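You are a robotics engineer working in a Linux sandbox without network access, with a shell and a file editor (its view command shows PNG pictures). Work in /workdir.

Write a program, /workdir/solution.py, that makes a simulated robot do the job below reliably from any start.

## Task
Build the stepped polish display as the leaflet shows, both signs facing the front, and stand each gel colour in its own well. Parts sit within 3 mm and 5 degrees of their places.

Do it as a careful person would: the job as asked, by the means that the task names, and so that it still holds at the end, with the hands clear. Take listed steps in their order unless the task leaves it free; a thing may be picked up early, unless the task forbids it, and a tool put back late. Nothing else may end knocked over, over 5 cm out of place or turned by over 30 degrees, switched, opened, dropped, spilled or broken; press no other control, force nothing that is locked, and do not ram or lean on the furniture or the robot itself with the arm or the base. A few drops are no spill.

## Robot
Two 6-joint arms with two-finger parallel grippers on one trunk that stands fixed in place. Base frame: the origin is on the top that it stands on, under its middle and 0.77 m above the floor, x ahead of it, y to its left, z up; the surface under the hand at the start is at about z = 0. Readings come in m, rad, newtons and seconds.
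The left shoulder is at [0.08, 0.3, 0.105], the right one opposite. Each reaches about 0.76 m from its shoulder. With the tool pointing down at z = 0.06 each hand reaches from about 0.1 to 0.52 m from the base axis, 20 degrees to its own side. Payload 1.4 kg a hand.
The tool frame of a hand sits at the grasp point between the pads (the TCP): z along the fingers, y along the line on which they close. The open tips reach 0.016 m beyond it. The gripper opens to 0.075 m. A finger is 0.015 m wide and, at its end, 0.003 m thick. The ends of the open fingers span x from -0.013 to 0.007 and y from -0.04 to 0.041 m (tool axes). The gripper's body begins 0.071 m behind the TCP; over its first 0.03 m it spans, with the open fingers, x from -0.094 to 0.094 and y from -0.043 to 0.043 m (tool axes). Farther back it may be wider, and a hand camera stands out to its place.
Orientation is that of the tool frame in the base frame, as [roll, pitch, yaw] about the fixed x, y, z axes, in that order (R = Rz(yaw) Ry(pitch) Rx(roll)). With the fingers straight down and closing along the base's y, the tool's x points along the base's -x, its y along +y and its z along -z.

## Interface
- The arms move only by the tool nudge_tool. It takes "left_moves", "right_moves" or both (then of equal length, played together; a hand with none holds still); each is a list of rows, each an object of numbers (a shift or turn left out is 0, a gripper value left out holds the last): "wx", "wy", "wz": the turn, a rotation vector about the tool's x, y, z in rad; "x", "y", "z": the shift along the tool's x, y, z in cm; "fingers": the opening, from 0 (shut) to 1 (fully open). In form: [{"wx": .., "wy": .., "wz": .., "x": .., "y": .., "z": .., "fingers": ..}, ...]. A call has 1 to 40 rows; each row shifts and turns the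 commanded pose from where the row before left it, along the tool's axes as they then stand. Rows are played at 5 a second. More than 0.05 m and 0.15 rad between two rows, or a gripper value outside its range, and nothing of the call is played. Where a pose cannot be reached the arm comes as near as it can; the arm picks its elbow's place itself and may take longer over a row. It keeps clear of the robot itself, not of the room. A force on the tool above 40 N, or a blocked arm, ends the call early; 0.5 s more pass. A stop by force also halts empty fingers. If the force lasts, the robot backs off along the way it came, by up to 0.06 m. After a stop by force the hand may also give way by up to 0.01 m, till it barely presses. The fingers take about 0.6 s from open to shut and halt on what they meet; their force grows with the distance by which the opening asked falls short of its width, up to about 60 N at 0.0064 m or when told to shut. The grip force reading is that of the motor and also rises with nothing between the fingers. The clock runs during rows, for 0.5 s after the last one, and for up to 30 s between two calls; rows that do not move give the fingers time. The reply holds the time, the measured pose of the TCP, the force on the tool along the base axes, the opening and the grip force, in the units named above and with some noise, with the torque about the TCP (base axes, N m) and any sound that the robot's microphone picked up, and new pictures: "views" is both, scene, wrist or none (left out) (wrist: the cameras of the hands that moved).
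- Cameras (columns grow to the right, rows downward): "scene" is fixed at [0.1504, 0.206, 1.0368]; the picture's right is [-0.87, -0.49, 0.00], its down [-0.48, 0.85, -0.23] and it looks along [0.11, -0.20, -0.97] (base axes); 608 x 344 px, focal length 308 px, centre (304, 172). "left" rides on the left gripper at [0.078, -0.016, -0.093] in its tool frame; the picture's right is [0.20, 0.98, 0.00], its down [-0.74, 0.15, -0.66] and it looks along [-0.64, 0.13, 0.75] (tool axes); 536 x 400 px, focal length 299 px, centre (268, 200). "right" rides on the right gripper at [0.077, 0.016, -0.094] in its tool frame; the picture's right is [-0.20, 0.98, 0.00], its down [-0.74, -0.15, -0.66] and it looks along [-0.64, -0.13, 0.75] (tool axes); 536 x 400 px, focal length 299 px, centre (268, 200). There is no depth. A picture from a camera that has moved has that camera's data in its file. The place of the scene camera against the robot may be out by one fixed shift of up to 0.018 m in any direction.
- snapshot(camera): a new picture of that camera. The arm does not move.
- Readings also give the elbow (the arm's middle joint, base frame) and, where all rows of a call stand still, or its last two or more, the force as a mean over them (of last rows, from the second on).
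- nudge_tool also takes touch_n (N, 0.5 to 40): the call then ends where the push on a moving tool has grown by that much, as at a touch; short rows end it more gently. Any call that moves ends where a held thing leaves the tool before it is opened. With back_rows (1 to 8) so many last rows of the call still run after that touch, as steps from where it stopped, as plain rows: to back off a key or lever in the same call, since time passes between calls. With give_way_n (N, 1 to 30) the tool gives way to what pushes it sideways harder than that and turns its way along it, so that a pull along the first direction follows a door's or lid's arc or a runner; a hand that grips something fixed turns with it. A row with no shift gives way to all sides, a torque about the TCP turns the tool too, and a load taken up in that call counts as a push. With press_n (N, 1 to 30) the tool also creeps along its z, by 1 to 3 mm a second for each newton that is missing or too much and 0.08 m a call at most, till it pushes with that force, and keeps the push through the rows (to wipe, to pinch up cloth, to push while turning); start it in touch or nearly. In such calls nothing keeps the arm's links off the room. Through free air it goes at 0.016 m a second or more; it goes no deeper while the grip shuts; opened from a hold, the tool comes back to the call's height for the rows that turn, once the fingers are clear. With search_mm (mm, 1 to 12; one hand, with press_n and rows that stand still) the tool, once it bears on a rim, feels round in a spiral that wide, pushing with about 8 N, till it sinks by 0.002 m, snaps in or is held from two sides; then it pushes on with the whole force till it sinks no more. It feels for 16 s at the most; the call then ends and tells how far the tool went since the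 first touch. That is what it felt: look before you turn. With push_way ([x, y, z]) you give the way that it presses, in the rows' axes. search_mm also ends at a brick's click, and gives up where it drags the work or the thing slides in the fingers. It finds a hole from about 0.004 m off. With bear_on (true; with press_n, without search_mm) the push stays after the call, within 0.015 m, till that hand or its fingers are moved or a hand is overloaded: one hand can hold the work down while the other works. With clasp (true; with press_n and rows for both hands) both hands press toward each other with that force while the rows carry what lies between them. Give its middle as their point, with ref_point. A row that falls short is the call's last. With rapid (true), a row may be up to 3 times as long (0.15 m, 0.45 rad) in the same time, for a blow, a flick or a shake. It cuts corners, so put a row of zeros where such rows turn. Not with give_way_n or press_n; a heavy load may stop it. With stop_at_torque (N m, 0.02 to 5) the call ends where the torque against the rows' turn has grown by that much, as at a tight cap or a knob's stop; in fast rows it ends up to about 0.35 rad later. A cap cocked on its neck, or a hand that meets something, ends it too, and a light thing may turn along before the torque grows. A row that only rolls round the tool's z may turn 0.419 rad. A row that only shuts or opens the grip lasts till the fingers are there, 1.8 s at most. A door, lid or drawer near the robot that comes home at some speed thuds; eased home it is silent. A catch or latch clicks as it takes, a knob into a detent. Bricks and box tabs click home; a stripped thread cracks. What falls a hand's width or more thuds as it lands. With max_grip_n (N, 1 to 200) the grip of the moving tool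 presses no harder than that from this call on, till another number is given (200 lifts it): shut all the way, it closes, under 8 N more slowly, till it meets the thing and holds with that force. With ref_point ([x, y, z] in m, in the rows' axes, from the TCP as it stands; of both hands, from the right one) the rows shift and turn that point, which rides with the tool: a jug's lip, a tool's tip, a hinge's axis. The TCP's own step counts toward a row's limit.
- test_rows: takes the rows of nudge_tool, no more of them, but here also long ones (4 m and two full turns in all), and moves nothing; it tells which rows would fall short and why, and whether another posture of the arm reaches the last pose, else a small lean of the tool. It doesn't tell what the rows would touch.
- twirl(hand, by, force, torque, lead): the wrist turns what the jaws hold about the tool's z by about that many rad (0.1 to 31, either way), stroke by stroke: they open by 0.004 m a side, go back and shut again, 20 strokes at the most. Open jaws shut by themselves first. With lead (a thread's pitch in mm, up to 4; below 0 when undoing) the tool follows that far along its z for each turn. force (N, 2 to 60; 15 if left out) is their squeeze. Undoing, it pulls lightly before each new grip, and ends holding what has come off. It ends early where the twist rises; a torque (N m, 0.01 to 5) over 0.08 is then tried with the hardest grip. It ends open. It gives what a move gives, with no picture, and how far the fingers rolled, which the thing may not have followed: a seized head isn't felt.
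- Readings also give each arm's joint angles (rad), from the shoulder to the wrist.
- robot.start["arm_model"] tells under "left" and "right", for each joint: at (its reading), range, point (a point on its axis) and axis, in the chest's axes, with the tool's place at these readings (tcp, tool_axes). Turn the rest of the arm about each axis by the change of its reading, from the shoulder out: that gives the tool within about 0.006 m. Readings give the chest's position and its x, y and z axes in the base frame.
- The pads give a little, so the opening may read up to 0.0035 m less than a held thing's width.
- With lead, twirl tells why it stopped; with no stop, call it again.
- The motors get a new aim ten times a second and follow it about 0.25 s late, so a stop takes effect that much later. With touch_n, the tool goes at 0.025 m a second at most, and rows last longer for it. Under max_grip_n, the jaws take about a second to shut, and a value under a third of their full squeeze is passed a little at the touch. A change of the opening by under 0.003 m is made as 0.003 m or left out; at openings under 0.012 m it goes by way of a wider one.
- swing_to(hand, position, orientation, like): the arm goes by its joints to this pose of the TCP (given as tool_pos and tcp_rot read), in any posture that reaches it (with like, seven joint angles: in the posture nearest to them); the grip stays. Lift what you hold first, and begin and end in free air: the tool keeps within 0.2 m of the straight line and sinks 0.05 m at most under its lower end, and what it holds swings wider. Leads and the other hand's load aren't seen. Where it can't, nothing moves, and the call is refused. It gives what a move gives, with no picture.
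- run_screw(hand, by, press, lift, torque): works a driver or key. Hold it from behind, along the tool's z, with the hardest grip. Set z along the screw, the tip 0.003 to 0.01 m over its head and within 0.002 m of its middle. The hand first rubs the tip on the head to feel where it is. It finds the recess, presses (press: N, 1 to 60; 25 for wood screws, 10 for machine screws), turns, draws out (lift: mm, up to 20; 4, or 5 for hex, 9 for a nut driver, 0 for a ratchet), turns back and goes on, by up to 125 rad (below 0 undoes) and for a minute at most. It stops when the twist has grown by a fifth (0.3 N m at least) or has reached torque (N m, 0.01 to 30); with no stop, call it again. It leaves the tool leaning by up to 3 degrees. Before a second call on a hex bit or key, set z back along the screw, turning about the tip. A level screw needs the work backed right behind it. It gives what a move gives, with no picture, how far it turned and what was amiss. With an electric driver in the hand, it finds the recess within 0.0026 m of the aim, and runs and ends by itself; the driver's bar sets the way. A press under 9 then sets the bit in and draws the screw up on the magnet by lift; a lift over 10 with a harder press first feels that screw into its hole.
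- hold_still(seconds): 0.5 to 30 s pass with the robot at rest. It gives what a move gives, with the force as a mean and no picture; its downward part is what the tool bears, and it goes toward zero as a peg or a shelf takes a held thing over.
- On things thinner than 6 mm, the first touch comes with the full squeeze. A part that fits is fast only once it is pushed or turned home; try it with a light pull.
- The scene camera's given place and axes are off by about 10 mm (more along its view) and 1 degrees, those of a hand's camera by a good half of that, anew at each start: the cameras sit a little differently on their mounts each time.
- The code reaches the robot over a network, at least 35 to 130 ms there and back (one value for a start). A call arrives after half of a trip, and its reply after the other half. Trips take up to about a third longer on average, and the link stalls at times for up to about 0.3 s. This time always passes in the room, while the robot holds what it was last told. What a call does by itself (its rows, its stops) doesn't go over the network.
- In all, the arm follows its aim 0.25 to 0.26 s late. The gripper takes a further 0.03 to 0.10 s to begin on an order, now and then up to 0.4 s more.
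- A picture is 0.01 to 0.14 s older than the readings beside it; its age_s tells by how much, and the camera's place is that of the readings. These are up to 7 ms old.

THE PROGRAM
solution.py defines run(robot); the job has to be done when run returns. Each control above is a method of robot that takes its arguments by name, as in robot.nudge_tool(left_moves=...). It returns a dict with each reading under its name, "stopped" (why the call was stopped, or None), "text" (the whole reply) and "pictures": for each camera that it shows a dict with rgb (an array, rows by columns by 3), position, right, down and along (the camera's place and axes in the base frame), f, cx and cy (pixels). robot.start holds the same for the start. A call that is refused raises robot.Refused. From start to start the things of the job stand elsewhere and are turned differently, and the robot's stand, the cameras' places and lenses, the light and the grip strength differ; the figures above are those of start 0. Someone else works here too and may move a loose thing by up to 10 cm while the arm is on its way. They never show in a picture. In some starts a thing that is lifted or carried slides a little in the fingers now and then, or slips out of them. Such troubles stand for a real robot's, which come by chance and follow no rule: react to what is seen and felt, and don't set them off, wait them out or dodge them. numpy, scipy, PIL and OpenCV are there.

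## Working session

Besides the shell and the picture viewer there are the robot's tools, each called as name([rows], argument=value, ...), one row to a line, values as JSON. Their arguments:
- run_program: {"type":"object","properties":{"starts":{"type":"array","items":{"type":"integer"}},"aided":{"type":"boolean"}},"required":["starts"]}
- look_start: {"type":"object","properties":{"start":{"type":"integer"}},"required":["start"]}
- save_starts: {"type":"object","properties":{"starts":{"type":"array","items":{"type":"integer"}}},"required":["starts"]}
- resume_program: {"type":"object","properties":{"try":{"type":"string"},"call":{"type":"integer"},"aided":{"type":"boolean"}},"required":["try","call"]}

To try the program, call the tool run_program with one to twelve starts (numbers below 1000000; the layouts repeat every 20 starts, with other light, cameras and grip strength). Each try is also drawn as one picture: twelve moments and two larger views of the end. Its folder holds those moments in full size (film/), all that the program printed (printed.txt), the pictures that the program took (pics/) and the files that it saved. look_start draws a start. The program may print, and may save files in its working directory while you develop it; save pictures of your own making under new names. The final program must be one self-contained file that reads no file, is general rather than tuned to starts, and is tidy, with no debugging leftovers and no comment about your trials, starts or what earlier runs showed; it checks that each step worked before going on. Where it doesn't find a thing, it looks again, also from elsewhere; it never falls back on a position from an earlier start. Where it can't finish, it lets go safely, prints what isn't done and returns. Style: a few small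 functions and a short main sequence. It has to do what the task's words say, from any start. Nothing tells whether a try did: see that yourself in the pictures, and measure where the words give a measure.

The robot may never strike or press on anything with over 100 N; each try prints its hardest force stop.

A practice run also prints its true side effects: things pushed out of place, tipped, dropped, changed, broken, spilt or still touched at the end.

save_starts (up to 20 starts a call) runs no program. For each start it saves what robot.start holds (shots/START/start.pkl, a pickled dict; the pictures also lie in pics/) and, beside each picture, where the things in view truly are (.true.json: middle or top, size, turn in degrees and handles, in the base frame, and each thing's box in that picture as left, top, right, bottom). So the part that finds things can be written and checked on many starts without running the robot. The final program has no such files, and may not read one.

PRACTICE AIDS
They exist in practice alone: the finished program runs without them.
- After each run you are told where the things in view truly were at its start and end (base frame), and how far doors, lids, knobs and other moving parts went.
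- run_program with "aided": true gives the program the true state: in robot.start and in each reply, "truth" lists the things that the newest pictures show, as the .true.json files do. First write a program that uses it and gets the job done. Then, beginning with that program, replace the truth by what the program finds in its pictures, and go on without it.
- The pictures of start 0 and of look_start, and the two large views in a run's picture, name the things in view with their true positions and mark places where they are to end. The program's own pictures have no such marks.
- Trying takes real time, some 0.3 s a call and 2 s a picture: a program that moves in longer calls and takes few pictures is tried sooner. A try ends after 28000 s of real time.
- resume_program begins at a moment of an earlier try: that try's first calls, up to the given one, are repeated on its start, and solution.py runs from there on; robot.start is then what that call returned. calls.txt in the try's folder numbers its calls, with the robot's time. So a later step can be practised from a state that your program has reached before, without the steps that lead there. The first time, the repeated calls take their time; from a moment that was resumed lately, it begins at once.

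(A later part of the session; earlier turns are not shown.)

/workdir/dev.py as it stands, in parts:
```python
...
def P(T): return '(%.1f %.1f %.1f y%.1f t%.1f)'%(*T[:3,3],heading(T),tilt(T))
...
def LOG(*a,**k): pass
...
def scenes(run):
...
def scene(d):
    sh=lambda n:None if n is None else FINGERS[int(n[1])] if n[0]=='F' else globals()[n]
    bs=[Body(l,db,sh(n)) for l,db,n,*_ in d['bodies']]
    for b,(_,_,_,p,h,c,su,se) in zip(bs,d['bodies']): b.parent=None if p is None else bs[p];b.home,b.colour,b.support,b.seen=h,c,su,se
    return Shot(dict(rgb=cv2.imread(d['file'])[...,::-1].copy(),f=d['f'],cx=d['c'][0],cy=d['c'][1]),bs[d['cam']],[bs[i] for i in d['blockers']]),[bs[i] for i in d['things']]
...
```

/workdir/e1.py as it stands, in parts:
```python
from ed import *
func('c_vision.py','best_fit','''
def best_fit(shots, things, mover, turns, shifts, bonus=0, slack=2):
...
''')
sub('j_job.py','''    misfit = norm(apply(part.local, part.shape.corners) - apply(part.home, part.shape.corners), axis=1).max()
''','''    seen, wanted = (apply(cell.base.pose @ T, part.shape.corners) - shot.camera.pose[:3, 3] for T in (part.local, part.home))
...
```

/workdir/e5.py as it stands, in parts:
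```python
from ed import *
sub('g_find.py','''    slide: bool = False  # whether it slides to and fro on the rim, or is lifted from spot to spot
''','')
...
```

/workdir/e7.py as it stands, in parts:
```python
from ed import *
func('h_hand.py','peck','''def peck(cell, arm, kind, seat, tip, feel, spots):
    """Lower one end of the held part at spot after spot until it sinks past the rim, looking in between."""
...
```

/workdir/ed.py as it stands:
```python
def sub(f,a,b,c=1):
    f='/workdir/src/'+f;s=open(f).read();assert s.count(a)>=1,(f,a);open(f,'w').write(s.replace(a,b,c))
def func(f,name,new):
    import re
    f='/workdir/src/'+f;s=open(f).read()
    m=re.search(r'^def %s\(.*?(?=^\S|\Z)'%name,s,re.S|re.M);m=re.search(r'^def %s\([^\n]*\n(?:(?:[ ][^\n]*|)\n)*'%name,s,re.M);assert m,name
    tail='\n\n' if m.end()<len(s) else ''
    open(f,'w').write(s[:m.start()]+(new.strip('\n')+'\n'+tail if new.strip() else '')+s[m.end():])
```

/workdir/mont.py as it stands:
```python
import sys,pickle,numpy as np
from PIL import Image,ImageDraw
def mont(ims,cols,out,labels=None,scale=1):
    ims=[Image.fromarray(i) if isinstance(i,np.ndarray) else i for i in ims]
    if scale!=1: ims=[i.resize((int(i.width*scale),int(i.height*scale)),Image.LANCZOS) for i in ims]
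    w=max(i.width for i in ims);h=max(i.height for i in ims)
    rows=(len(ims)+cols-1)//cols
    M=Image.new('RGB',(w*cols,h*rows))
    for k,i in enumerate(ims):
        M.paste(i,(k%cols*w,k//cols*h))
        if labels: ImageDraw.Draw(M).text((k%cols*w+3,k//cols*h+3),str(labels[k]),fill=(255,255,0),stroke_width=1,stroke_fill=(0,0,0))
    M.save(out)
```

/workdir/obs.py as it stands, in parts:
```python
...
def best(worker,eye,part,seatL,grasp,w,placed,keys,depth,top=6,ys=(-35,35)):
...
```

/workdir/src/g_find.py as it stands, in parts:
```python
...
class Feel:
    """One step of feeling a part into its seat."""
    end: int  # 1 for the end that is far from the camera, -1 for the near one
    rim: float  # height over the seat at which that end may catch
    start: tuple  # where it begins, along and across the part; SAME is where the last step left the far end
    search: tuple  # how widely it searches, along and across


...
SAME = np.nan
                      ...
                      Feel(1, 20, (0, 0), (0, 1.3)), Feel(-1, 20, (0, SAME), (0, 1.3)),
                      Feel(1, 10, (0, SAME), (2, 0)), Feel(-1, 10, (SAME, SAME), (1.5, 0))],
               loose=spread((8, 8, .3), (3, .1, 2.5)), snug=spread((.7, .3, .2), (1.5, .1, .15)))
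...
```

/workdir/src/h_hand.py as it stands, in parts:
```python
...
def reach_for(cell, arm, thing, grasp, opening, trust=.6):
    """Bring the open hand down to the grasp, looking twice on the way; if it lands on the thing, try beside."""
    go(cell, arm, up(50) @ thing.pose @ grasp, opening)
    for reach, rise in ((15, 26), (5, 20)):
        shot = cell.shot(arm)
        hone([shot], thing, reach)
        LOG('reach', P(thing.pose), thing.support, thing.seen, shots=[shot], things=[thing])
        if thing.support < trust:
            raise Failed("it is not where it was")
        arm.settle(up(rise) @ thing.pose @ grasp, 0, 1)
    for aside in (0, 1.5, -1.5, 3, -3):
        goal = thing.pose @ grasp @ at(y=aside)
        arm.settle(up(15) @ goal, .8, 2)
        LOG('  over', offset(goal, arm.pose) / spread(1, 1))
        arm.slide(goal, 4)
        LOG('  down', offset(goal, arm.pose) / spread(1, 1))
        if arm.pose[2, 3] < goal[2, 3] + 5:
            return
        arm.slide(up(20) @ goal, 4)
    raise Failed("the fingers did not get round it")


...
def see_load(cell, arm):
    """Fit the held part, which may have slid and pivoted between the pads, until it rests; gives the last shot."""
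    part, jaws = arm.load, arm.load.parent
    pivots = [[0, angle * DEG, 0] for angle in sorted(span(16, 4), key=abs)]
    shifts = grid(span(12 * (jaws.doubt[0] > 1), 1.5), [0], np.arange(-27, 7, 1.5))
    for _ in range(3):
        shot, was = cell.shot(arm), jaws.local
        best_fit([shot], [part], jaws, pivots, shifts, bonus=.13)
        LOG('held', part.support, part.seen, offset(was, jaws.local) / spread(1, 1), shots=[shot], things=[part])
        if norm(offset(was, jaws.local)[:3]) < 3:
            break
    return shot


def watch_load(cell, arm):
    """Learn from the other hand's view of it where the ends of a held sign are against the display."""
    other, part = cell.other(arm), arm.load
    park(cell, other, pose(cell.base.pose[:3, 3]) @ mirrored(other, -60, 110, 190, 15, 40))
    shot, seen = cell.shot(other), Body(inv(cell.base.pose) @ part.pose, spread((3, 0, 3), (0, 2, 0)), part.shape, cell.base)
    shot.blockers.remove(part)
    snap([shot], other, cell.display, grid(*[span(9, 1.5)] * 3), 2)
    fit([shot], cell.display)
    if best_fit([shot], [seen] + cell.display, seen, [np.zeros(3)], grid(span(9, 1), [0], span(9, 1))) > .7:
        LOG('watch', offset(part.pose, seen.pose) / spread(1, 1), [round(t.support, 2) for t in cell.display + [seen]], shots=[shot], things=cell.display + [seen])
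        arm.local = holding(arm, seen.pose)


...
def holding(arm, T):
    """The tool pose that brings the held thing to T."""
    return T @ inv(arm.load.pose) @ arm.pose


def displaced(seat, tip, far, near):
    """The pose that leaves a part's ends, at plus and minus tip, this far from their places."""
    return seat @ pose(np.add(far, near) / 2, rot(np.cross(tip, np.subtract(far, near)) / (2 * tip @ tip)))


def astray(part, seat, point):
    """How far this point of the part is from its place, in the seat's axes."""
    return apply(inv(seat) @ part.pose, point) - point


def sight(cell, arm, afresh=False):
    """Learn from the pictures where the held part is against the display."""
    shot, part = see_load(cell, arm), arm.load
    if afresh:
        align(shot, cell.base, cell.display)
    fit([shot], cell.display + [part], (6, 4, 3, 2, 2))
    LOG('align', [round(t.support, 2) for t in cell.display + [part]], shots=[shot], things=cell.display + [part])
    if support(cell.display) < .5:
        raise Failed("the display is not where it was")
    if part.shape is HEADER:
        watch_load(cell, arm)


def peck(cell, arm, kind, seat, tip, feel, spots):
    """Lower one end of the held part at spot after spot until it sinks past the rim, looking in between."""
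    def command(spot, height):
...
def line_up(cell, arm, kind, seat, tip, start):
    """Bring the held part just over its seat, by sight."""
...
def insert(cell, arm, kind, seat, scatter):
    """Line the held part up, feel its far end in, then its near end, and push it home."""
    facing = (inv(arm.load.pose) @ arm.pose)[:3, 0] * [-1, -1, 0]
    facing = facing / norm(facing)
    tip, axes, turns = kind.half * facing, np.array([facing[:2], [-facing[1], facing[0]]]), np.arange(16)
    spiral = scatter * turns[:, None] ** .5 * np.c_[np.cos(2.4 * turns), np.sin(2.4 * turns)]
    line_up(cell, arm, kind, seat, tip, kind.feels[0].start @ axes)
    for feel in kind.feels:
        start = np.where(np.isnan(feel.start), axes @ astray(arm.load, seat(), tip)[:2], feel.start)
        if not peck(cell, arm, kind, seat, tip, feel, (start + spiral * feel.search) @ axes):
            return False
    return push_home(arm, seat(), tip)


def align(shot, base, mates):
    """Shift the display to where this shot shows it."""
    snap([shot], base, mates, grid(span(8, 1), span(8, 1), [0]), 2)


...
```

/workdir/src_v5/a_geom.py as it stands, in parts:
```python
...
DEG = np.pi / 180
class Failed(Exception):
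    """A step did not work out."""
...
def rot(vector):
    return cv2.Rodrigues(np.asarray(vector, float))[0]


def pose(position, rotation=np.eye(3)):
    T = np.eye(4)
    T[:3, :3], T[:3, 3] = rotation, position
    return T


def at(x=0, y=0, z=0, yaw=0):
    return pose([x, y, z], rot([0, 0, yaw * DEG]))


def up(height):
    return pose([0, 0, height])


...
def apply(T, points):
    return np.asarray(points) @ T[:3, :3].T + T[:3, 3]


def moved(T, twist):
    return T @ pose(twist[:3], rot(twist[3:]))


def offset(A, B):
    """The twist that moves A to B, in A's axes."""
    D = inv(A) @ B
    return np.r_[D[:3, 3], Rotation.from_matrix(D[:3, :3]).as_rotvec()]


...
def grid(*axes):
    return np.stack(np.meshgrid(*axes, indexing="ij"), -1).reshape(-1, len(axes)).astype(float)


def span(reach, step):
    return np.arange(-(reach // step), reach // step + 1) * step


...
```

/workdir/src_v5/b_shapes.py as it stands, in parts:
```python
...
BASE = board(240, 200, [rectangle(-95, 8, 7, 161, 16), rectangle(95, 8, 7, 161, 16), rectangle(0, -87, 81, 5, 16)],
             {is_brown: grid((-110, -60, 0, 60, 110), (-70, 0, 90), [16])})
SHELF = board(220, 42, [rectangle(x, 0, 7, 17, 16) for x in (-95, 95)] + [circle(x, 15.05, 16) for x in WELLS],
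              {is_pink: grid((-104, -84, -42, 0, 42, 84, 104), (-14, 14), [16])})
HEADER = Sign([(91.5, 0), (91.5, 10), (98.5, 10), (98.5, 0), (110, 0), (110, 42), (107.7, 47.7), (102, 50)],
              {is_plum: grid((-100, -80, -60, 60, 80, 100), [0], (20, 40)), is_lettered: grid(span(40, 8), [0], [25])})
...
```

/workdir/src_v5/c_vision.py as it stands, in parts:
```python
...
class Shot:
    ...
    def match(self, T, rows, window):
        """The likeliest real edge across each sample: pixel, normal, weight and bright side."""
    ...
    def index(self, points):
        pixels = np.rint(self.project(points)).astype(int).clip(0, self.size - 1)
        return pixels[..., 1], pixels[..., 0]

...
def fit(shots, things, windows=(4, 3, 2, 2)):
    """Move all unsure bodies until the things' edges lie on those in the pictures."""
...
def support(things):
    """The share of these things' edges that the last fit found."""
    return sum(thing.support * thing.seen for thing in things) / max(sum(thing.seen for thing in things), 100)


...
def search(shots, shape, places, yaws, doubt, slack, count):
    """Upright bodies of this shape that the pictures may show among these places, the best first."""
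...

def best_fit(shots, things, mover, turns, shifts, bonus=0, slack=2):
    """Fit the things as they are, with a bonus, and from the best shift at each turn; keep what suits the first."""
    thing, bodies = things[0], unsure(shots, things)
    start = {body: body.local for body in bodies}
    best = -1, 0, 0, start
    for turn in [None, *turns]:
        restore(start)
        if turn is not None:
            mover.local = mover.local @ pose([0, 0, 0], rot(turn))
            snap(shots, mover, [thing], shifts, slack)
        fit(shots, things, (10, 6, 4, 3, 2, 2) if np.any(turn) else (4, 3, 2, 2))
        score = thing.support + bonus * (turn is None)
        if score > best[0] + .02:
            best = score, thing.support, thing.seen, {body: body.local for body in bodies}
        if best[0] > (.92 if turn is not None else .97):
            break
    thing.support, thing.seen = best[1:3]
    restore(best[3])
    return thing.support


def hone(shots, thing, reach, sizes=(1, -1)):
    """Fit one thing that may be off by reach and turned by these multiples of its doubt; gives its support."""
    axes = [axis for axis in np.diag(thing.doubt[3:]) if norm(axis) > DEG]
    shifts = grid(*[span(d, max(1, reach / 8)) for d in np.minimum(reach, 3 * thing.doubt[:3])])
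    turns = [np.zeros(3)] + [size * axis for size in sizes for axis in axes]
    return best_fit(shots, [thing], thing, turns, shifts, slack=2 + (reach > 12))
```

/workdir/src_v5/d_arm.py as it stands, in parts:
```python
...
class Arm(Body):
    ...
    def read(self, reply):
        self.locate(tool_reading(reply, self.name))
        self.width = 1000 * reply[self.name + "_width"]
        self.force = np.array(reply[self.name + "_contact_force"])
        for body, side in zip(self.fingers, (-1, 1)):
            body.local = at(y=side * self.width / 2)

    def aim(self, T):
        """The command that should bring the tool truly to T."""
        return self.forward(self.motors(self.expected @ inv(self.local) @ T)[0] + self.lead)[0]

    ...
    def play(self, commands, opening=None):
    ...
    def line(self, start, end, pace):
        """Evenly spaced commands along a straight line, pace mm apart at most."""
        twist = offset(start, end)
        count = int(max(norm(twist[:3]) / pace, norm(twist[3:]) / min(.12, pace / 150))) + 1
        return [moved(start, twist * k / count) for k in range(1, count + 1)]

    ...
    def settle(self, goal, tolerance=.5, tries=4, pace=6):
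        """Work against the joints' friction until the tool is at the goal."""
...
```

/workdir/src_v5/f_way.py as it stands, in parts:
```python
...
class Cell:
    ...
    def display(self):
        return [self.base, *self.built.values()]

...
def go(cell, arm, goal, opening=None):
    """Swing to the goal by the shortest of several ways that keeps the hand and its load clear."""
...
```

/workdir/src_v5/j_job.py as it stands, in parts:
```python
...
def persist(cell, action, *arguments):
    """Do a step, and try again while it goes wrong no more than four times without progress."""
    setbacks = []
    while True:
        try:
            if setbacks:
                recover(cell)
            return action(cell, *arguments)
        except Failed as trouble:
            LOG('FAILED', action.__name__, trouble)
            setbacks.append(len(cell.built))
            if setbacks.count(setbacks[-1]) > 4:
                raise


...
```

View /workdir/v/m.png

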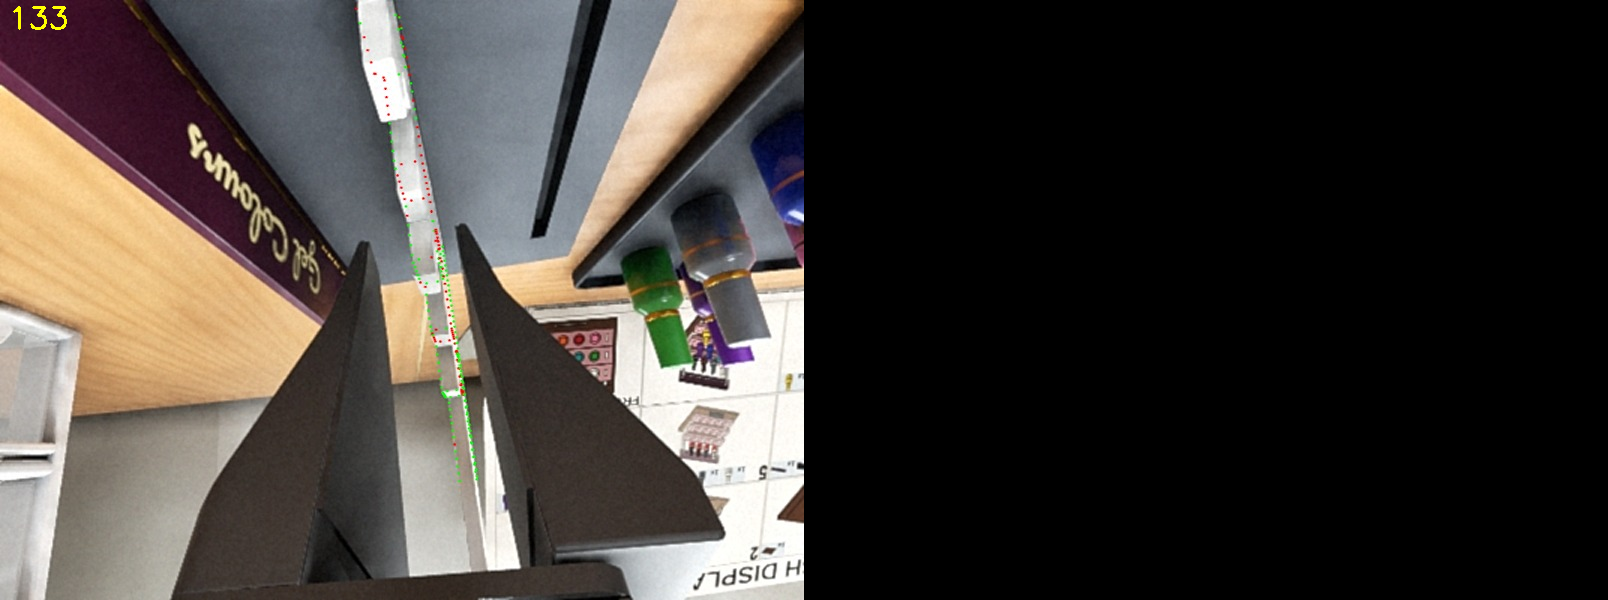

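```bash
cd /workdir; cat > w3.py <<'E'
from dev import *
import re
run=sys.argv[1];S=scenes(run);on=False
for l in open(f'runs/{run}/log.txt'):
    if 'TRY' in l: on=int(l.split()[-1]) in eval(sys.argv[2])
    if not on: continue
    m=re.match(r'#(\d+) watch',l)
    if m:
        shot,things=scene(S[int(m[1])]);seen=things[-1]
        print('        #',m[1],'header x %.1f'%seen.local[0,3],'posts',np.array([apply(p.local,[0,69,150])[0] for p in things[1:3]])-[-95,95],'supp',[round(float(t.support),2) for t in (things[1],things[2],seen)],l.split('watch')[1][:20])
    elif re.search('peck|TRY|push|RES',l): print(l.rstrip()[:80])
E
OMP_NUM_THREADS=1 python3 w3.py 043_start2 '(0,2,4)'
```

```text
 TRY 0
        # 83 header x 2.8 posts [0.7  1.91] supp [0.81, 0.76, 0.97]  [-2.1   0.96  0.59 
        # 86 header x 5.3 posts [0.69 1.65] supp [0.78, 0.71, 0.95]  [-1.44  0.72  0.56 
     peck 1 30 [-0.63 -3.8  -3.92] [ 0.02 -4.  ] [ 0.8  0.7 -0.1]
     peck -1 30 [-0.45 -5.14 -3.81] [-0.63 -4.  ] [2.  1.1 0.2]
     peck 1 20 [-1.33 -0.93  0.64] [0. 0.] [-0.6  0.1  0.4]
        # 89 header x 0.8 posts [0.76 1.31] supp [0.71, 0.73, 0.97]  [-1.93  0.72  0.15 
     peck 1 20 [-1.94 -0.19  0.77] [ 0.   -0.37] [1.4 0.1 0.3]
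     peck 1 20 [ 0.81  1.03 -1.59] [-0.    0.77] [ 0.4 -0.2 -0.2]
     peck -1 20 [ 0.28  0.78 -4.18] [-0.01  1.02] [1.6 0.3 0.7]
     peck 1 10 [-1.08  0.02  1.2 ] [-0.01  1.03] [2.  1.1 1.4]
        # 92 header x 3.3 posts [0.04 0.78] supp [0.73, 0.74, 0.95]  [-1.24  1.41 -0.16 
     peck 1 10 [0.28 1.17 0.81] [0.61 1.03] [-0.2  1.   1.6]
     peck 1 10 [0.08 1.06 0.91] [-0.11  1.03] [-2.2 -0.8 -1.5]
        # 95 header x 2.8 posts [0.48 1.44] supp [0.69, 0.73, 0.96]  [-1.33  0.92 -0.2  
     peck 1 10 [-0.27  1.07  0.89] [-0.89  1.03] [-1.  -0.4 -1.8]
     peck 1 10 [0.27 2.   1.01] [1.65 1.04] [1.1 1.4 1.7]
        # 98 header x 2.5 posts [-0.24  0.76] supp [0.73, 0.74, 0.94]  [-0.75  1.71 -0.05 
     peck 1 10 [-0.79  0.41  1.03] [-1.59  1.02] [ 0.  -0.4  1.6]
     peck 1 10 [-0.05  1.25  1.11] [0.53 1.03] [0.1 0.5 1.3]
        # 101 header x 2.0 posts [0.13 1.16] supp [0.76, 0.8, 0.93]  [-0.35  1.74 -0.08 
     peck 1 10 [0.08 1.04 0.79] [1.02 1.04] [0.9 0.8 1.4]
     peck 1 10 [-0.85  0.81  0.91] [-2.24  1.02] [-0.1 -0.1  1.9]
        # 104 header x 2.3 posts [-0.66  0.36] supp [0.76, 0.78, 0.93]  [-1.66  0.23 -0.04 
     peck 1 10 [1.62 1.41 0.84] [2.32 1.04] [-0.7 -0.6 -0.5]
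     peck 1 10 [-0.92  0.39  1.06] [-1.13  1.02] [1.  0.1 1.4]
        # 107 header x 1.1 posts [-1.12  0.08] supp [0.82, 0.82, 0.95]  [-0.83  0.92  0.02 
     peck 1 10 [ 0.38  1.33 -1.93] [-0.84  1.03] [ 0.5  0.6 -0.4]
     peck -1 10 [ 0.83  1.63 -5.97] [0.38 1.33] [ 0.2 -0.5 -1.6]
   push [0.42 2.49 0.82] [0.43 2.05 0.39] [ 0.7 -0.4  1.2]
 RES True
 TRY 2
        # 143 header x 1.8 posts [0.87 1.32] supp [0.7, 0.78, 0.96]  [-0.34  0.52  0.94 
        # 146 header x 3.4 posts [0.84 1.28] supp [0.69, 0.76, 0.94]  [-0.93  1.26  0.17 
     peck 1 30 [-0.99 -4.26 -3.88] [-0.02 -4.  ] [0.  0.2 0. ]
     peck -1 30 [-1.77 -5.55 -4.19] [-0.99 -3.99] [-0.1  1.4  0.5]
     peck 1 20 [-2.33 -1.48  0.6 ] [0. 0.] [1.7 0.4 1.1]
        # 149 header x -0.2 posts [0.17 0.8 ] supp [0.71, 0.75, 0.97]  [-2.37 -0.3   0.16 
     peck 1 20 [-1.04 -0.64  0.56] [-0.   -0.37] [-1.8 -0.1 -2.3]
     peck 1 20 [ 0.45  1.19 -2.3 ] [0.   0.77] [1.6 1.3 0.6]
     peck -1 20 [ 0.24  0.57 -3.49] [0.01 1.2 ] [0.8 0.  0. ]
     peck 1 10 [-1.7   0.18  0.69] [0.01 1.38] [0.8 0.7 0.8]
        # 152 header x 2.1 posts [0.3  0.93] supp [0.75, 0.74, 0.97]  [-1.09  1.38 -0.12 
     peck 1 10 [-0.38  1.64  0.73] [0.63 1.38] [0.5 1.3 1.4]
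     peck 1 10 [-0.46  1.55  0.93] [-0.1   1.38] [0.4 0.3 0.7]
        # 155 header x 1.9 posts [0.36 1.13] supp [0.76, 0.77, 0.97]  [-0.59  1.74 -0.03 
     peck 1 10 [0.09 1.59 0.58] [-0.88  1.38] [1.3 0.8 0.8]
     peck 1 10 [1.34 2.41 0.87] [1.66 1.37] [1.2 1.  0.4]
        # 158 header x 3.5 posts [0.75 1.55] supp [0.71, 0.71, 0.95]  [-1.78 -0.2   0.   
     peck 1 10 [-0.36  0.1   0.77] [-1.58  1.39] [0.1 0.2 0.6]
     peck 1 10 [0.34 0.93 0.88] [0.54 1.38] [0.2 0.4 1.5]
        # 161 header x 3.6 posts [0.49 1.35] supp [0.73, 0.77, 0.94]  [-1.53  0.38 -0.05 
     peck 1 10 [1.95 1.76 0.75] [1.03 1.37] [ 0.6 -0.8  0.4]
     peck 1 10 [-0.58  0.17  0.97] [-2.22  1.39] [ 0.9 -0.4  0.4]
        # 164 header x 3.2 posts [0.18 1.19] supp [0.76, 0.8, 0.94]  [-1.1   1.4   0.07 
     peck 1 10 [2.28 1.65 1.  ] [2.34 1.37] [ 0.8 -0.1  1.1]
     peck 1 10 [0.62 1.25 1.03] [-1.12  1.39] [-0.4  1.3  1.6]
        # 167 header x 2.7 posts [0.48 1.35] supp [0.71, 0.76, 0.93]  [-0.29  1.66  0.02 
     peck 1 10 [-0.82  0.9   0.42] [-0.82  1.38] [ 0.3 -0.5  0.6]
     peck 1 10 [1.19 2.   0.8 ] [2.52 1.36] [0.5 1.  1. ]
        # 170 header x 3.4 posts [0.74 1.58] supp [0.75, 0.77, 0.94]  [-2.04 -0.11  0.13 
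     peck 1 10 [-2.    0.35  0.51] [-2.95  1.4 ] [0.9 0.3 0.5]
     peck 1 10 [1.51 1.19 0.49] [1.82 1.37] [-0.2  0.1  1.1]
        # 173 header x 4.7 posts [0.57 1.4 ] supp [0.76, 0.8, 0.95]  [-1.57  0.06  0.19 
     peck 1 10 [1.13 0.42 0.79] [0.42 1.38] [0.9 1.2 0.5]
 RES False
 TRY 4
        # 197 header x 2.1 posts [0.68 1.32] supp [0.68, 0.78, 0.95]  [ 0.07  0.93  0.94 
        # 200 header x 3.6 posts [0.69 1.24] supp [0.69, 0.79, 0.93]  [-1.36  0.78 -0.01 
     peck 1 30 [-1.02 -3.38 -3.12] [-0.03 -4.  ] [ 0.8 -0.3  0.7]
     peck -1 30 [-1.19 -4.83 -3.6 ] [-1.02 -3.99] [-0.1  0.7 -0.4]
     peck 1 20 [-2.77  0.25  0.89] [0. 0.] [2.1 1.  2. ]
        # 203 header x -0.1 posts [0.12 0.93] supp [0.74, 0.77, 0.98]  [-2.08 -0.13  0.3  
     peck 1 20 [-1.11  0.06 -1.3 ] [-0.   -0.37] [2.3 1.8 0.6]
     peck 1 20 [ 0.8   1.28 -1.1 ] [0.01 0.77] [-0.1  0.4  0. ]
        # 206 header x 2.7 posts [0.99 1.61] supp [0.73, 0.72, 0.96]  [-1.37  0.69  0.17 
     peck 1 20 [ 0.08  1.38 -1.68] [-0.   -0.75] [2.2 2.1 1.7]
     peck -1 20 [ 0.6   0.66 -3.71] [0.01 1.38] [-1.1 -0.3 -1.4]
     peck 1 10 [-0.94  1.02  0.74] [0.01 1.54] [ 0.9 -0.3  1.7]
        # 209 header x 3.4 posts [-0.41  0.51] supp [0.74, 0.75, 0.98]  [-1.49  0.59  0.02 
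     peck 1 10 [0.95 1.3  0.97] [0.63 1.54] [0.4 0.9 1.6]
     peck 1 10 [1.11 2.62 0.7 ] [-0.09  1.54] [-0.8 -0.2 -0.7]
        # 212 header x 2.4 posts [0.53 1.52] supp [0.75, 0.75, 0.96]  [-1.51  0.73  0.04 
     peck 1 10 [-0.93  2.34  1.  ] [-0.87  1.55] [-1.5 -0.3 -0.2]
     peck 1 10 [0.2  1.95 1.07] [1.66 1.53] [0.5 1.4 0.3]
        # 215 header x 2.9 posts [0.5  1.61] supp [0.75, 0.78, 0.95]  [-0.44  1.68 -0.18 
     peck 1 10 [-0.99  0.74  1.08] [-1.57  1.55] [1.2 0.9 1.2]
     peck 1 10 [-0.06  1.49  1.06] [0.54 1.54] [1.1 1.2 1.7]
        # 218 header x 3.0 posts [0.72 1.77] supp [0.75, 0.78, 0.94]  [-1.64 -0.02  0.02 
     peck 1 10 [0.86 0.79 1.06] [1.03 1.53] [1.3 1.6 1.6]
     peck 1 10 [-0.97  0.59  0.89] [-2.22  1.56] [0.4 0.6 1. ]
        # 221 header x 3.1 posts [-0.39  0.68] supp [0.73, 0.78, 0.95]  [-1.25  1.26  0.09 
     peck 1 10 [3.   2.21 0.8 ] [2.34 1.53] [-1.4  0.1 -0.2]
     peck 1 10 [0.41 1.27 0.93] [-1.12  1.55] [0.4 0.8 0.9]
        # 224 header x 2.4 posts [0.14 1.3 ] supp [0.73, 0.77, 0.94]  [-1.61  0.27  0.3  
     peck 1 10 [-0.07  1.73  0.88] [-0.82  1.55] [0.8 0.9 1.5]
     peck 1 10 [2.03 2.64 1.05] [2.53 1.52] [1.7 2.2 1.6]
        # 227 header x 3.5 posts [0.73 1.81] supp [0.71, 0.72, 0.94]  [-1.37  1.39  0.1  
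     peck 1 10 [-1.59  0.25  1.09] [-2.95  1.56] [1.5 0.3 1.6]
     peck 1 10 [1.14 1.17 0.48] [1.82 1.53] [-0.4 -0.1  0.1]
        # 230 header x 4.7 posts [0.58 1.5 ] supp [0.72, 0.8, 0.93]  [-1.3   0.86  0.07 
     peck 1 10 [0.99 0.93 1.04] [0.43 1.54] [0.7 0.5 0.3]
 RES False
```

```bash
cd /workdir; cat > w4.py <<'E'
from dev import *
run='043_start2';S=scenes(run)
for k in range(147,174):
    d=S[k];shot,things=scene(d)
    base=[b for b in shot.blockers if b.shape is BASE][0];h=things[-1]
    j=json.load(open(d['file'][:-4]+'.json'))
    print(k,d['text'],'rel',(inv(base.pose)@h.pose)[:3,3],'base',P(base.pose),'cam read',1000*np.array(j['position']),'cam',shot.camera.pose[:3,3], 'jaws',h.parent.local[:3,3] if d['text']!='watch' else '')
E
OMP_NUM_THREADS=1 python3 w4.py
```

```text
147 held rel [  0.58  74.66 162.98] base (275.1 48.3 0.0 y-91.2 t0.0) cam read [302.2 -92.4 231. ] cam [326.67 -69.29 235.37] jaws [-3.2  -0.24 -2.83]
148 align rel [  1.34  72.78 162.95] base (276.3 48.8 0.0 y-91.3 t0.0) cam read [302.2 -92.4 231. ] cam [326.12 -69.55 235.5 ] jaws [-3.18 -0.22 -2.82]
149 watch rel [ -0.23  72.77 163.07] base (276.0 49.4 0.0 y-91.2 t0.0) cam read [ 71.3 162.9 215.4] cam [ 88.84 181.18 210.77] jaws 
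150 held rel [  0.97  76.4  153.19] base (276.0 49.4 0.0 y-91.2 t0.0) cam read [305.1 -93.4 221.2] cam [329.07 -68.56 225.5 ] jaws [-3.19 -0.22 -2.83]
151 align rel [  3.66  77.26 153.25] base (275.5 50.9 0.0 y-91.0 t0.0) cam read [305.1 -93.4 221.2] cam [329.39 -69.29 225.89] jaws [-3.19 -0.2  -2.82]
152 watch rel [  2.11  77.26 153.12] base (276.9 50.8 0.0 y-91.3 t0.0) cam read [ 71.3 162.8 215.4] cam [ 89.4  182.34 210.7 ] jaws 
153 held rel [  2.37  77.22 152.91] base (276.9 50.8 0.0 y-91.3 t0.0) cam read [304.9 -93.9 220.6] cam [330.03 -68.81 224.89] jaws [-3.23 -0.23 -2.87]
154 align rel [  3.46  76.92 152.92] base (277.1 51.4 0.0 y-91.3 t0.0) cam read [304.9 -93.9 220.6] cam [330.   -69.14 225.14] jaws [-3.2  -0.22 -2.84]
155 watch rel [  1.86  76.92 152.88] base (278.8 50.4 0.0 y-91.3 t0.0) cam read [ 71.4 162.8 215.4] cam [ 91.52 182.22 210.74] jaws 
156 held rel [  3.84  77.8  153.03] base (278.8 50.4 0.0 y-91.3 t0.0) cam read [305.6 -95.8 220.8] cam [332.39 -70.49 225.39] jaws [-3.22 -0.24 -2.86]
157 align rel [  4.61  76.83 153.  ] base (279.4 50.9 0.0 y-91.4 t0.0) cam read [305.6 -95.8 220.8] cam [332.06 -70.77 225.43] jaws [-3.2  -0.24 -2.84]
158 watch rel [  3.47  76.83 152.97] base (279.3 51.5 0.0 y-91.3 t0.0) cam read [ 71.4 162.8 215.4] cam [ 92.05 183.4  210.71] jaws 
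159 held rel [  3.48  76.77 153.25] base (279.3 51.5 0.0 y-91.3 t0.0) cam read [305.6 -95.6 221.5] cam [332.05 -68.86 225.98] jaws [-3.19 -0.25 -2.82]
160 align rel [  4.88  77.11 153.32] base (279.0 52.3 0.0 y-91.3 t0.0) cam read [305.6 -95.6 221.5] cam [332.23 -69.29 226.19] jaws [-3.18 -0.24 -2.82]
161 watch rel [  3.61  77.12 153.24] base (279.4 52.6 0.0 y-91.3 t0.0) cam read [ 71.4 162.8 215.4] cam [ 92.25 184.7  210.65] jaws 
162 held rel [  2.17  76.02 153.39] base (279.4 52.6 0.0 y-91.3 t0.0) cam read [305.  -94.1 222. ] cam [331.95 -66.32 226.34] jaws [-3.2  -0.25 -2.84]
163 align rel [  4.6   77.18 153.48] base (278.7 54.0 0.0 y-91.1 t0.0) cam read [305.  -94.1 222. ] cam [332.39 -67.04 226.66] jaws [-3.17 -0.24 -2.8 ]
164 watch rel [  3.17  77.19 153.52] base (280.1 53.9 0.0 y-91.4 t0.0) cam read [ 71.4 162.8 215.4] cam [ 92.81 185.95 210.74] jaws 
165 held rel [  2.75  77.06 154.18] base (280.1 53.9 0.0 y-91.4 t0.0) cam read [305.5 -93.7 223. ] cam [333.85 -65.55 227.46] jaws [-3.21 -0.25 -2.85]
166 align rel [  4.11  76.85 153.77] base (280.2 54.7 0.0 y-91.4 t0.0) cam read [305.5 -93.7 223. ] cam [333.84 -65.96 227.27] jaws [-3.18 -0.23 -2.81]
167 watch rel [  2.69  76.85 153.77] base (281.9 53.6 0.0 y-91.4 t0.0) cam read [ 71.4 162.8 215.4] cam [ 94.87 185.82 210.75] jaws 
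168 held rel [  4.26  77.51 153.52] base (281.9 53.6 0.0 y-91.4 t0.0) cam read [305.8 -95.4 222.4] cam [335.66 -67.5  226.61] jaws [-3.17 -0.25 -2.79]
169 align rel [  4.56  76.91 153.39] base (282.3 53.9 0.0 y-91.5 t0.0) cam read [305.8 -95.4 222.4] cam [335.52 -67.6  226.63] jaws [-3.15 -0.23 -2.78]
170 watch rel [  3.37  76.91 153.47] base (282.2 54.6 0.0 y-91.4 t0.0) cam read [ 71.4 162.8 215.4] cam [ 95.37 186.95 210.68] jaws 
171 held rel [  4.69  77.19 153.59] base (282.2 54.6 0.0 y-91.4 t0.0) cam read [306.2 -96.5 223. ] cam [336.05 -66.79 227.12] jaws [-3.16 -0.25 -2.79]
172 align rel [  5.82  76.91 153.66] base (282.3 55.3 0.0 y-91.4 t0.0) cam read [306.2 -96.5 223. ] cam [336.03 -67.15 227.36] jaws [-3.14 -0.24 -2.77]
173 watch rel [  4.71  76.91 153.82] base (282.4 55.8 0.0 y-91.5 t0.0) cam read [ 71.4 162.8 215.4] cam [ 95.77 188.12 210.87] jaws 
```

```bash
cd /workdir; python3 - <<'E'
from dev import *
S=scenes('043_start2');print([S[k]['file'] for k in (150,152,153,155,156)])
E
sed -n '395,425p' runs/043_start2/calls.txt | cut -c1-200; awk '/#150 /{p=1} /#159 /{p=0} p' runs/043_start2/log.txt | cut -c1-120
```

```text
['/workdir/runs/043_start2/pics/672_right.png', '/workdir/runs/043_start2/pics/673_left.png', '/workdir/runs/043_start2/pics/677_right.png', '/workdir/runs/043_start2/pics/678_left.png', '/workdir/runs/043_start2/pics/683_right.png']
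395 611.5 s test_rows
396 620.9 s nudge_tool
397 621.8 s nudge_tool
398 621.9 s snapshot
399 622.0 s snapshot
400 623.4 s nudge_tool
401 623.4 s snapshot
402 623.5 s snapshot
403 624.5 s nudge_tool
404 625.2 s nudge_tool
405 626.0 s nudge_tool
406 627.3 s nudge_tool
407 628.7 s nudge_tool
408 630.0 s nudge_tool
409 631.2 s nudge_tool
410 631.3 s snapshot
411 631.3 s snapshot
412 631.5 s test_rows
413 642.2 s nudge_tool
414 644.0 s nudge_tool
415 644.0 s snapshot
416 644.1 s snapshot
417 645.3 s nudge_tool
418 646.2 s nudge_tool
419 646.2 s snapshot
420 646.3 s snapshot
421 647.2 s nudge_tool
422 647.9 s nudge_tool
423 649.5 s nudge_tool
424 651.0 s nudge_tool
425 652.8 s nudge_tool
#150 held 0.91 121 [-0.    0.    0.02  0.01  0.05  0.02]
#151 align [0.5, 0.87, 0.0, 0.2, 1.0, 1.0, 0.92]
#152 watch [-1.09  1.38 -0.12 -0.    0.14 -0.28] [1.0, 0.75, 0.74, 0.0, 0.96, 0.97, 0.97]
       seen [1.46 0.69 0.56]
     peck 1 10 [-0.38  1.64  0.73] [0.63 1.38] [0.5 1.3 1.4]
     peck 1 10 [-0.46  1.55  0.93] [-0.1   1.38] [0.4 0.3 0.7]
#153 held 0.92 122 [-0.    0.02  0.07  0.01  0.11  0.01]
#154 align [0.5, 0.86, 0.0, 0.2, 1.0, 1.0, 0.93]
#155 watch [-0.59  1.74 -0.03 -0.   -0.03 -0.02] [1.0, 0.76, 0.77, 0.0, 0.96, 0.96, 0.97]
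       seen [1.07 0.24 0.47]
     peck 1 10 [0.09 1.59 0.58] [-0.88  1.38] [1.3 0.8 0.8]
     peck 1 10 [1.34 2.41 0.87] [1.66 1.37] [1.2 1.  0.4]
#156 held 0.92 124 [-0.    0.02  0.02  0.    0.03 -0.01]
#157 align [0.65, 0.9, 0.0, 0.35, 1.0, 1.0, 0.93]
#158 watch [-1.78 -0.2   0.    0.    0.04  0.07] [1.0, 0.71, 0.71, 0.0, 0.95, 0.96, 0.95]
       seen [ 2.23 -0.    0.48]
     peck 1 10 [-0.36  0.1   0.77] [-1.58  1.39] [0.1 0.2 0.6]
     peck 1 10 [0.34 0.93 0.88] [0.54 1.38] [0.2 0.4 1.5]
```

```bash
cd /workdir; cat > e8.py <<'E'
from ed import *
sub('g_find.py','''    search: tuple  # how widely it searches, along and across
''','''    search: tuple = None  # how widely it pecks, along and across; without this it slides along
''')
sub('g_find.py','''Feel(1, 10, (0, SAME), (2, 0)), Feel(-1, 10, (SAME, SAME), (1.5, 0))],''','''Feel(1, 10, (0, SAME)), Feel(-1, 10, (SAME, SAME))],''')
func('h_hand.py','sight','''def sight(cell, arm, afresh=False):
    """Learn from the pictures where the held part is against the display."""
    shot, part, base = see_load(cell, arm), arm.load, cell.base
    was = base.local
    if afresh:
        align(shot, base, cell.display)
    fit([shot], cell.display + [part], (6, 4, 3, 2, 2))
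    LOG('align', [round(t.support, 2) for t in cell.display + [part]], shots=[shot], things=cell.display + [part])
    if support(cell.display) < .5:
        raise Failed("the display is not where it was")
    if part.shape is HEADER:
        watch_load(cell, arm)
    if not afresh:  # what has changed since is play in the arm
        arm.local, base.local = was @ inv(base.local) @ arm.local, was
''')
func('h_hand.py','peck','''def feel_in(cell, arm, kind, seat, tip, feel, spots):
    """Press one end of the held part on the rim at spot after spot until it sinks, looking in between."""
    def command(spot, height):
        far, near = np.r_[spot, height], np.r_[spot, height + kind.slope]
        if feel.end < 0:
            far, near = np.r_[astray(arm.load, seat(), tip)[:2], feel.rim - 6], far
            far = far + tip * (tip @ (near - far)) / (tip @ tip)
        return arm.aim(holding(arm, displaced(seat(), tip, far, near)))

    bias = np.zeros(2)
    for k, spot in enumerate(spots):
        lifted, pressed = command(spot + bias, feel.rim + 2.5), command(spot + bias, feel.rim - 4)
        if feel.search:
            arm.play(arm.line(arm.command, lifted, 4) + [lifted] + arm.line(lifted, pressed, 2.3))
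        else:
            arm.play(arm.line(arm.command, pressed, 1) + [pressed])
        miss = astray(arm.load, seat(), feel.end * tip) - np.r_[spot, feel.rim]
        LOG('    peck', feel.end, feel.rim, miss + np.r_[spot, 0], spot, arm.force)
        if not -1.3 < miss[2] < 3:
            return miss[2] < 0
        bias = np.clip(bias - .5 * miss[:2], -2, 2)
        if feel.search and k % 2 == 0:
            sight(cell, arm)
            LOG('      seen', astray(arm.load, seat(), feel.end * tip) - [0, 0, feel.rim])
    return False
''')
sub('h_hand.py','''        if not peck(cell, arm, kind, seat, tip, feel, (start + spiral * feel.search) @ axes):
''','''        spots = start + (spiral * feel.search if feel.search else to_and_fro)
        if not feel_in(cell, arm, kind, seat, tip, feel, spots @ axes):
''')
sub('h_hand.py','''    line_up(cell, arm, kind, seat, tip, kind.feels[0].start @ axes)
''','''    to_and_fro = np.outer(np.r_[0:11:1.4, 11:-10:-1.4], [1, 0])
    line_up(cell, arm, kind, seat, tip, kind.feels[0].start @ axes)
''')
# alias
sub('c_vision.py','''def best_fit(shots, things, mover, turns, shifts, bonus=0, slack=2):
    """Fit the things as they are, with a bonus, and from the best shift at each turn; keep what suits the first."""''',
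'''def best_fit(shots, things, mover, twists, shifts, bonus=0, slack=2):
    """Fit the things as they are, with a bonus, and from the best shift after each twist; keep what suits the first."""''')
s=open('/workdir/src/c_vision.py').read()
a=s.index('    for turn in [None, *turns]');b=s.index('    thing.support, thing.seen = best[1:3]')
s=s[:a]+s[a:b].replace('mover.local @ pose([0, 0, 0], rot(turn))','moved(mover.local, turn)').replace('turn','twist')+s[b:]
open('/workdir/src/c_vision.py','w').write(s)
func('c_vision.py','hone','''def hone(shots, thing, reach, sizes=(1, -1)):
    """Fit one thing that may be off by reach and turned by these multiples of its doubt; gives its support."""
    axes = [axis for axis in np.diag(thing.doubt)[3:] if norm(axis) > DEG]
    shifts = grid(*[span(d, max(1, reach / 8)) for d in np.minimum(reach, 3 * thing.doubt[:3])])
    twists = [np.zeros(6)] + [size * axis for size in sizes for axis in axes]
    if thing.shape is SHELF:  # its edges also fit nearly as well one well farther along
        twists[1:1] = np.outer((42, -42), np.eye(6)[0])
    return best_fit(shots, [thing], thing, twists, shifts, slack=2 + (reach > 12))
''')
sub('h_hand.py','pivots = [[0, angle * DEG, 0] for angle','pivots = [np.r_[0, 0, 0, 0, angle * DEG, 0] for angle')
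sub('h_hand.py','seen, [np.zeros(3)], grid','seen, [np.zeros(6)], grid')
sub('h_hand.py','''    go(cell, arm, up(50) @ thing.pose @ grasp, opening)
''','''    planned = thing.pose
    go(cell, arm, up(50) @ planned @ grasp, opening)
''')
sub('h_hand.py','''        if thing.support < trust:
            raise Failed("it is not where it was")
        arm.settle(up(rise)''','''        if thing.support < trust or norm(offset(planned, thing.pose)[:3]) > 22:
            raise Failed("it is not where it was")
        arm.settle(up(rise)''')
sub('j_job.py','no more than four times','no more than six times')
sub('j_job.py','setbacks.count(setbacks[-1]) > 4','setbacks.count(setbacks[-1]) > 6')
E
python3 e8.py; sed -n '/^def best_fit/,/^def hone/p' src/c_vision.py; cat > w5.py <<'E'
from dev import *
import re
S=scenes('043_start4')
for k in (31,32):
    shot,(t,)=scene(S[k]);print(P(t.pose),hone([shot],t,15 if k==31 else 5),P(t.pose))
for run in ['040_start0','040_start2','040_start3','040_start4','040_start5','040_start10']:
    S=scenes(run)
    for k,d in S.items():
        if d['text']=='reach':
            shot,(t,)=scene(d)
            if t.shape is SHELF:
                out=[]
                for dx in (0,42,-42,70,-90):
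                    shot,(t,)=scene(d);was=t.pose;t.local=t.local@at(dx);s=hone([shot],t,15);out.append('%.2f %5.1f'%(s,offset(was,t.pose)[0]))
                print(run,k,' | '.join(out))
E
OMP_NUM_THREADS=1 python3 w5.py
```

```text
def best_fit(shots, things, mover, twists, shifts, bonus=0, slack=2):
    """Fit the things as they are, with a bonus, and from the best shift after each twist; keep what suits the first."""
    thing, bodies = things[0], unsure(shots, things)
    start = {body: body.local for body in bodies}
    best = -1, 0, 0, start
    for twist in [None, *twists]:
        restore(start)
        if twist is not None:
            mover.local = moved(mover.local, twist)
            snap(shots, mover, [thing], shifts, slack)
        fit(shots, things, (10, 6, 4, 3, 2, 2) if np.any(twist) else (4, 3, 2, 2))
        score = thing.support + bonus * (twist is None)
        if score > best[0] + .02:
            best = score, thing.support, thing.seen, {body: body.local for body in bodies}
        if best[0] > (.92 if twist is not None else .97):
            break
    thing.support, thing.seen = best[1:3]
    restore(best[3])
    return thing.support


def hone(shots, thing, reach, sizes=(1, -1)):
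(230.3 298.5 12.0 y-87.1 t0.0) 0.8810810810810811 (232.1 256.4 12.0 y-87.2 t0.0)
(230.2 299.0 12.0 y-86.9 t0.0) 1.0 (232.6 256.9 12.0 y-86.9 t0.0)
040_start0 22 0.98   0.0 | 0.98   0.0 | 0.98   0.0 | 0.70  41.9 | 0.88 -42.0
040_start0 23 1.00   0.0 | 1.00   0.0 | 1.00   0.0 | 0.78  41.9 | 0.89 -42.0
040_start0 30 1.00  -0.0 | 1.00  -0.0 | 1.00  -0.0 | 0.73  41.8 | 0.88 -42.1
040_start0 31 1.00   0.0 | 1.00   0.0 | 1.00   0.0 | 0.75  41.9 | 0.89 -42.0
040_start0 38 1.00   0.0 | 1.00   0.0 | 1.00   0.0 | 0.73  41.9 | 0.88 -42.1
040_start0 39 0.99   0.0 | 0.99   0.0 | 0.99   0.0 | 0.72  41.9 | 0.91 -42.1
040_start2 23 0.99   0.0 | 0.99   0.0 | 0.99   0.0 | 0.69  41.8 | 0.86 -42.0
040_start2 24 0.99   0.0 | 0.99   0.0 | 0.99   0.0 | 0.80  41.8 | 0.87 -42.0
040_start2 31 0.98   0.0 | 0.98   0.0 | 0.98   0.0 | 0.68  41.8 | 0.85 -42.0
040_start2 32 0.98  -0.0 | 0.98  -0.0 | 0.98  -0.0 | 0.81  41.9 | 0.87 -42.0
040_start2 39 0.99  -0.0 | 0.99  -0.0 | 0.99  -0.0 | 0.72  41.8 | 0.86 -42.0
040_start2 40 1.00   0.0 | 1.00   0.0 | 1.00   0.0 | 0.69  41.8 | 0.89 -42.0
040_start3 22 0.87   0.0 | 0.86   0.0 | 0.86   0.0 | 0.68  41.6 | 0.76 -42.1
040_start3 23 0.85  -0.0 | 0.85   0.0 | 0.85   0.0 | 0.70  41.9 | 0.74 -42.1
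040_start3 30 0.90   0.0 | 0.89   0.0 | 0.89   0.0 | 0.69  41.9 | 0.78 -84.1
040_start3 31 0.95  -0.5 | 0.88  -0.0 | 0.88  -0.0 | 0.73  41.8 | 0.75 -42.0
040_start3 38 0.90  -0.0 | 0.91  -0.0 | 0.91  -0.0 | 0.71  41.8 | 0.76 -42.0
040_start3 39 0.86  -0.0 | 0.86   0.0 | 0.86   0.0 | 0.67  41.9 | 0.77 -42.1
040_start4 22 0.99   0.0 | 1.00   0.0 | 1.00   0.0 | 0.77  41.9 | 0.89 -42.0
040_start4 23 0.98   0.0 | 0.98  -0.0 | 0.98  -0.0 | 0.76  41.9 | 0.88 -42.1
040_start4 30 0.99   0.0 | 0.99   0.0 | 0.99   0.0 | 0.74  41.9 | 0.89 -42.1
040_start4 31 0.98  -0.0 | 0.98  -0.0 | 0.98  -0.0 | 0.75  41.9 | 0.89 -42.0
040_start4 38 1.00   0.0 | 1.00   0.0 | 1.00   0.0 | 0.73  41.9 | 0.88 -41.9
040_start4 39 1.00   0.0 | 1.00   0.0 | 1.00   0.0 | 0.75  41.8 | 0.91 -42.0
040_start5 23 0.99   0.0 | 0.99   0.0 | 0.99   0.0 | 0.74  41.9 | 0.85 -42.0
040_start5 24 1.00  -0.0 | 1.00  -0.0 | 1.00  -0.0 | 0.87  41.9 | 0.89 -42.0
040_start5 31 1.00   0.0 | 1.00   0.0 | 1.00   0.0 | 0.72  42.0 | 0.87 -42.0
040_start5 32 1.00   0.0 | 1.00   0.0 | 1.00   0.0 | 0.76  41.9 | 0.89 -42.0
040_start5 39 1.00  -0.0 | 1.00  -0.0 | 1.00  -0.0 | 0.73  41.9 | 0.86 -42.0
040_start5 40 1.00   0.0 | 1.00   0.0 | 1.00   0.0 | 0.72  41.9 | 0.91 -42.1
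040_start10 22 0.99   0.0 | 0.99   0.0 | 0.99   0.0 | 0.62  42.0 | 0.76 -42.0
040_start10 23 1.00   0.0 | 1.00   0.0 | 1.00   0.0 | 0.67  41.9 | 0.82 -42.0
040_start10 30 0.99   0.0 | 0.99   0.0 | 0.99   0.0 | 0.71  41.8 | 0.85 -42.0
040_start10 31 0.99   0.0 | 0.99   0.0 | 0.99   0.0 | 0.84  41.8 | 0.87 -42.0
040_start10 38 1.00   0.0 | 1.00   0.0 | 1.00   0.0 | 0.71  41.9 | 0.87 -42.0
040_start10 39 1.00   0.0 | 1.00   0.0 | 1.00   0.0 | 0.74  41.8 | 0.87 -42.0
```

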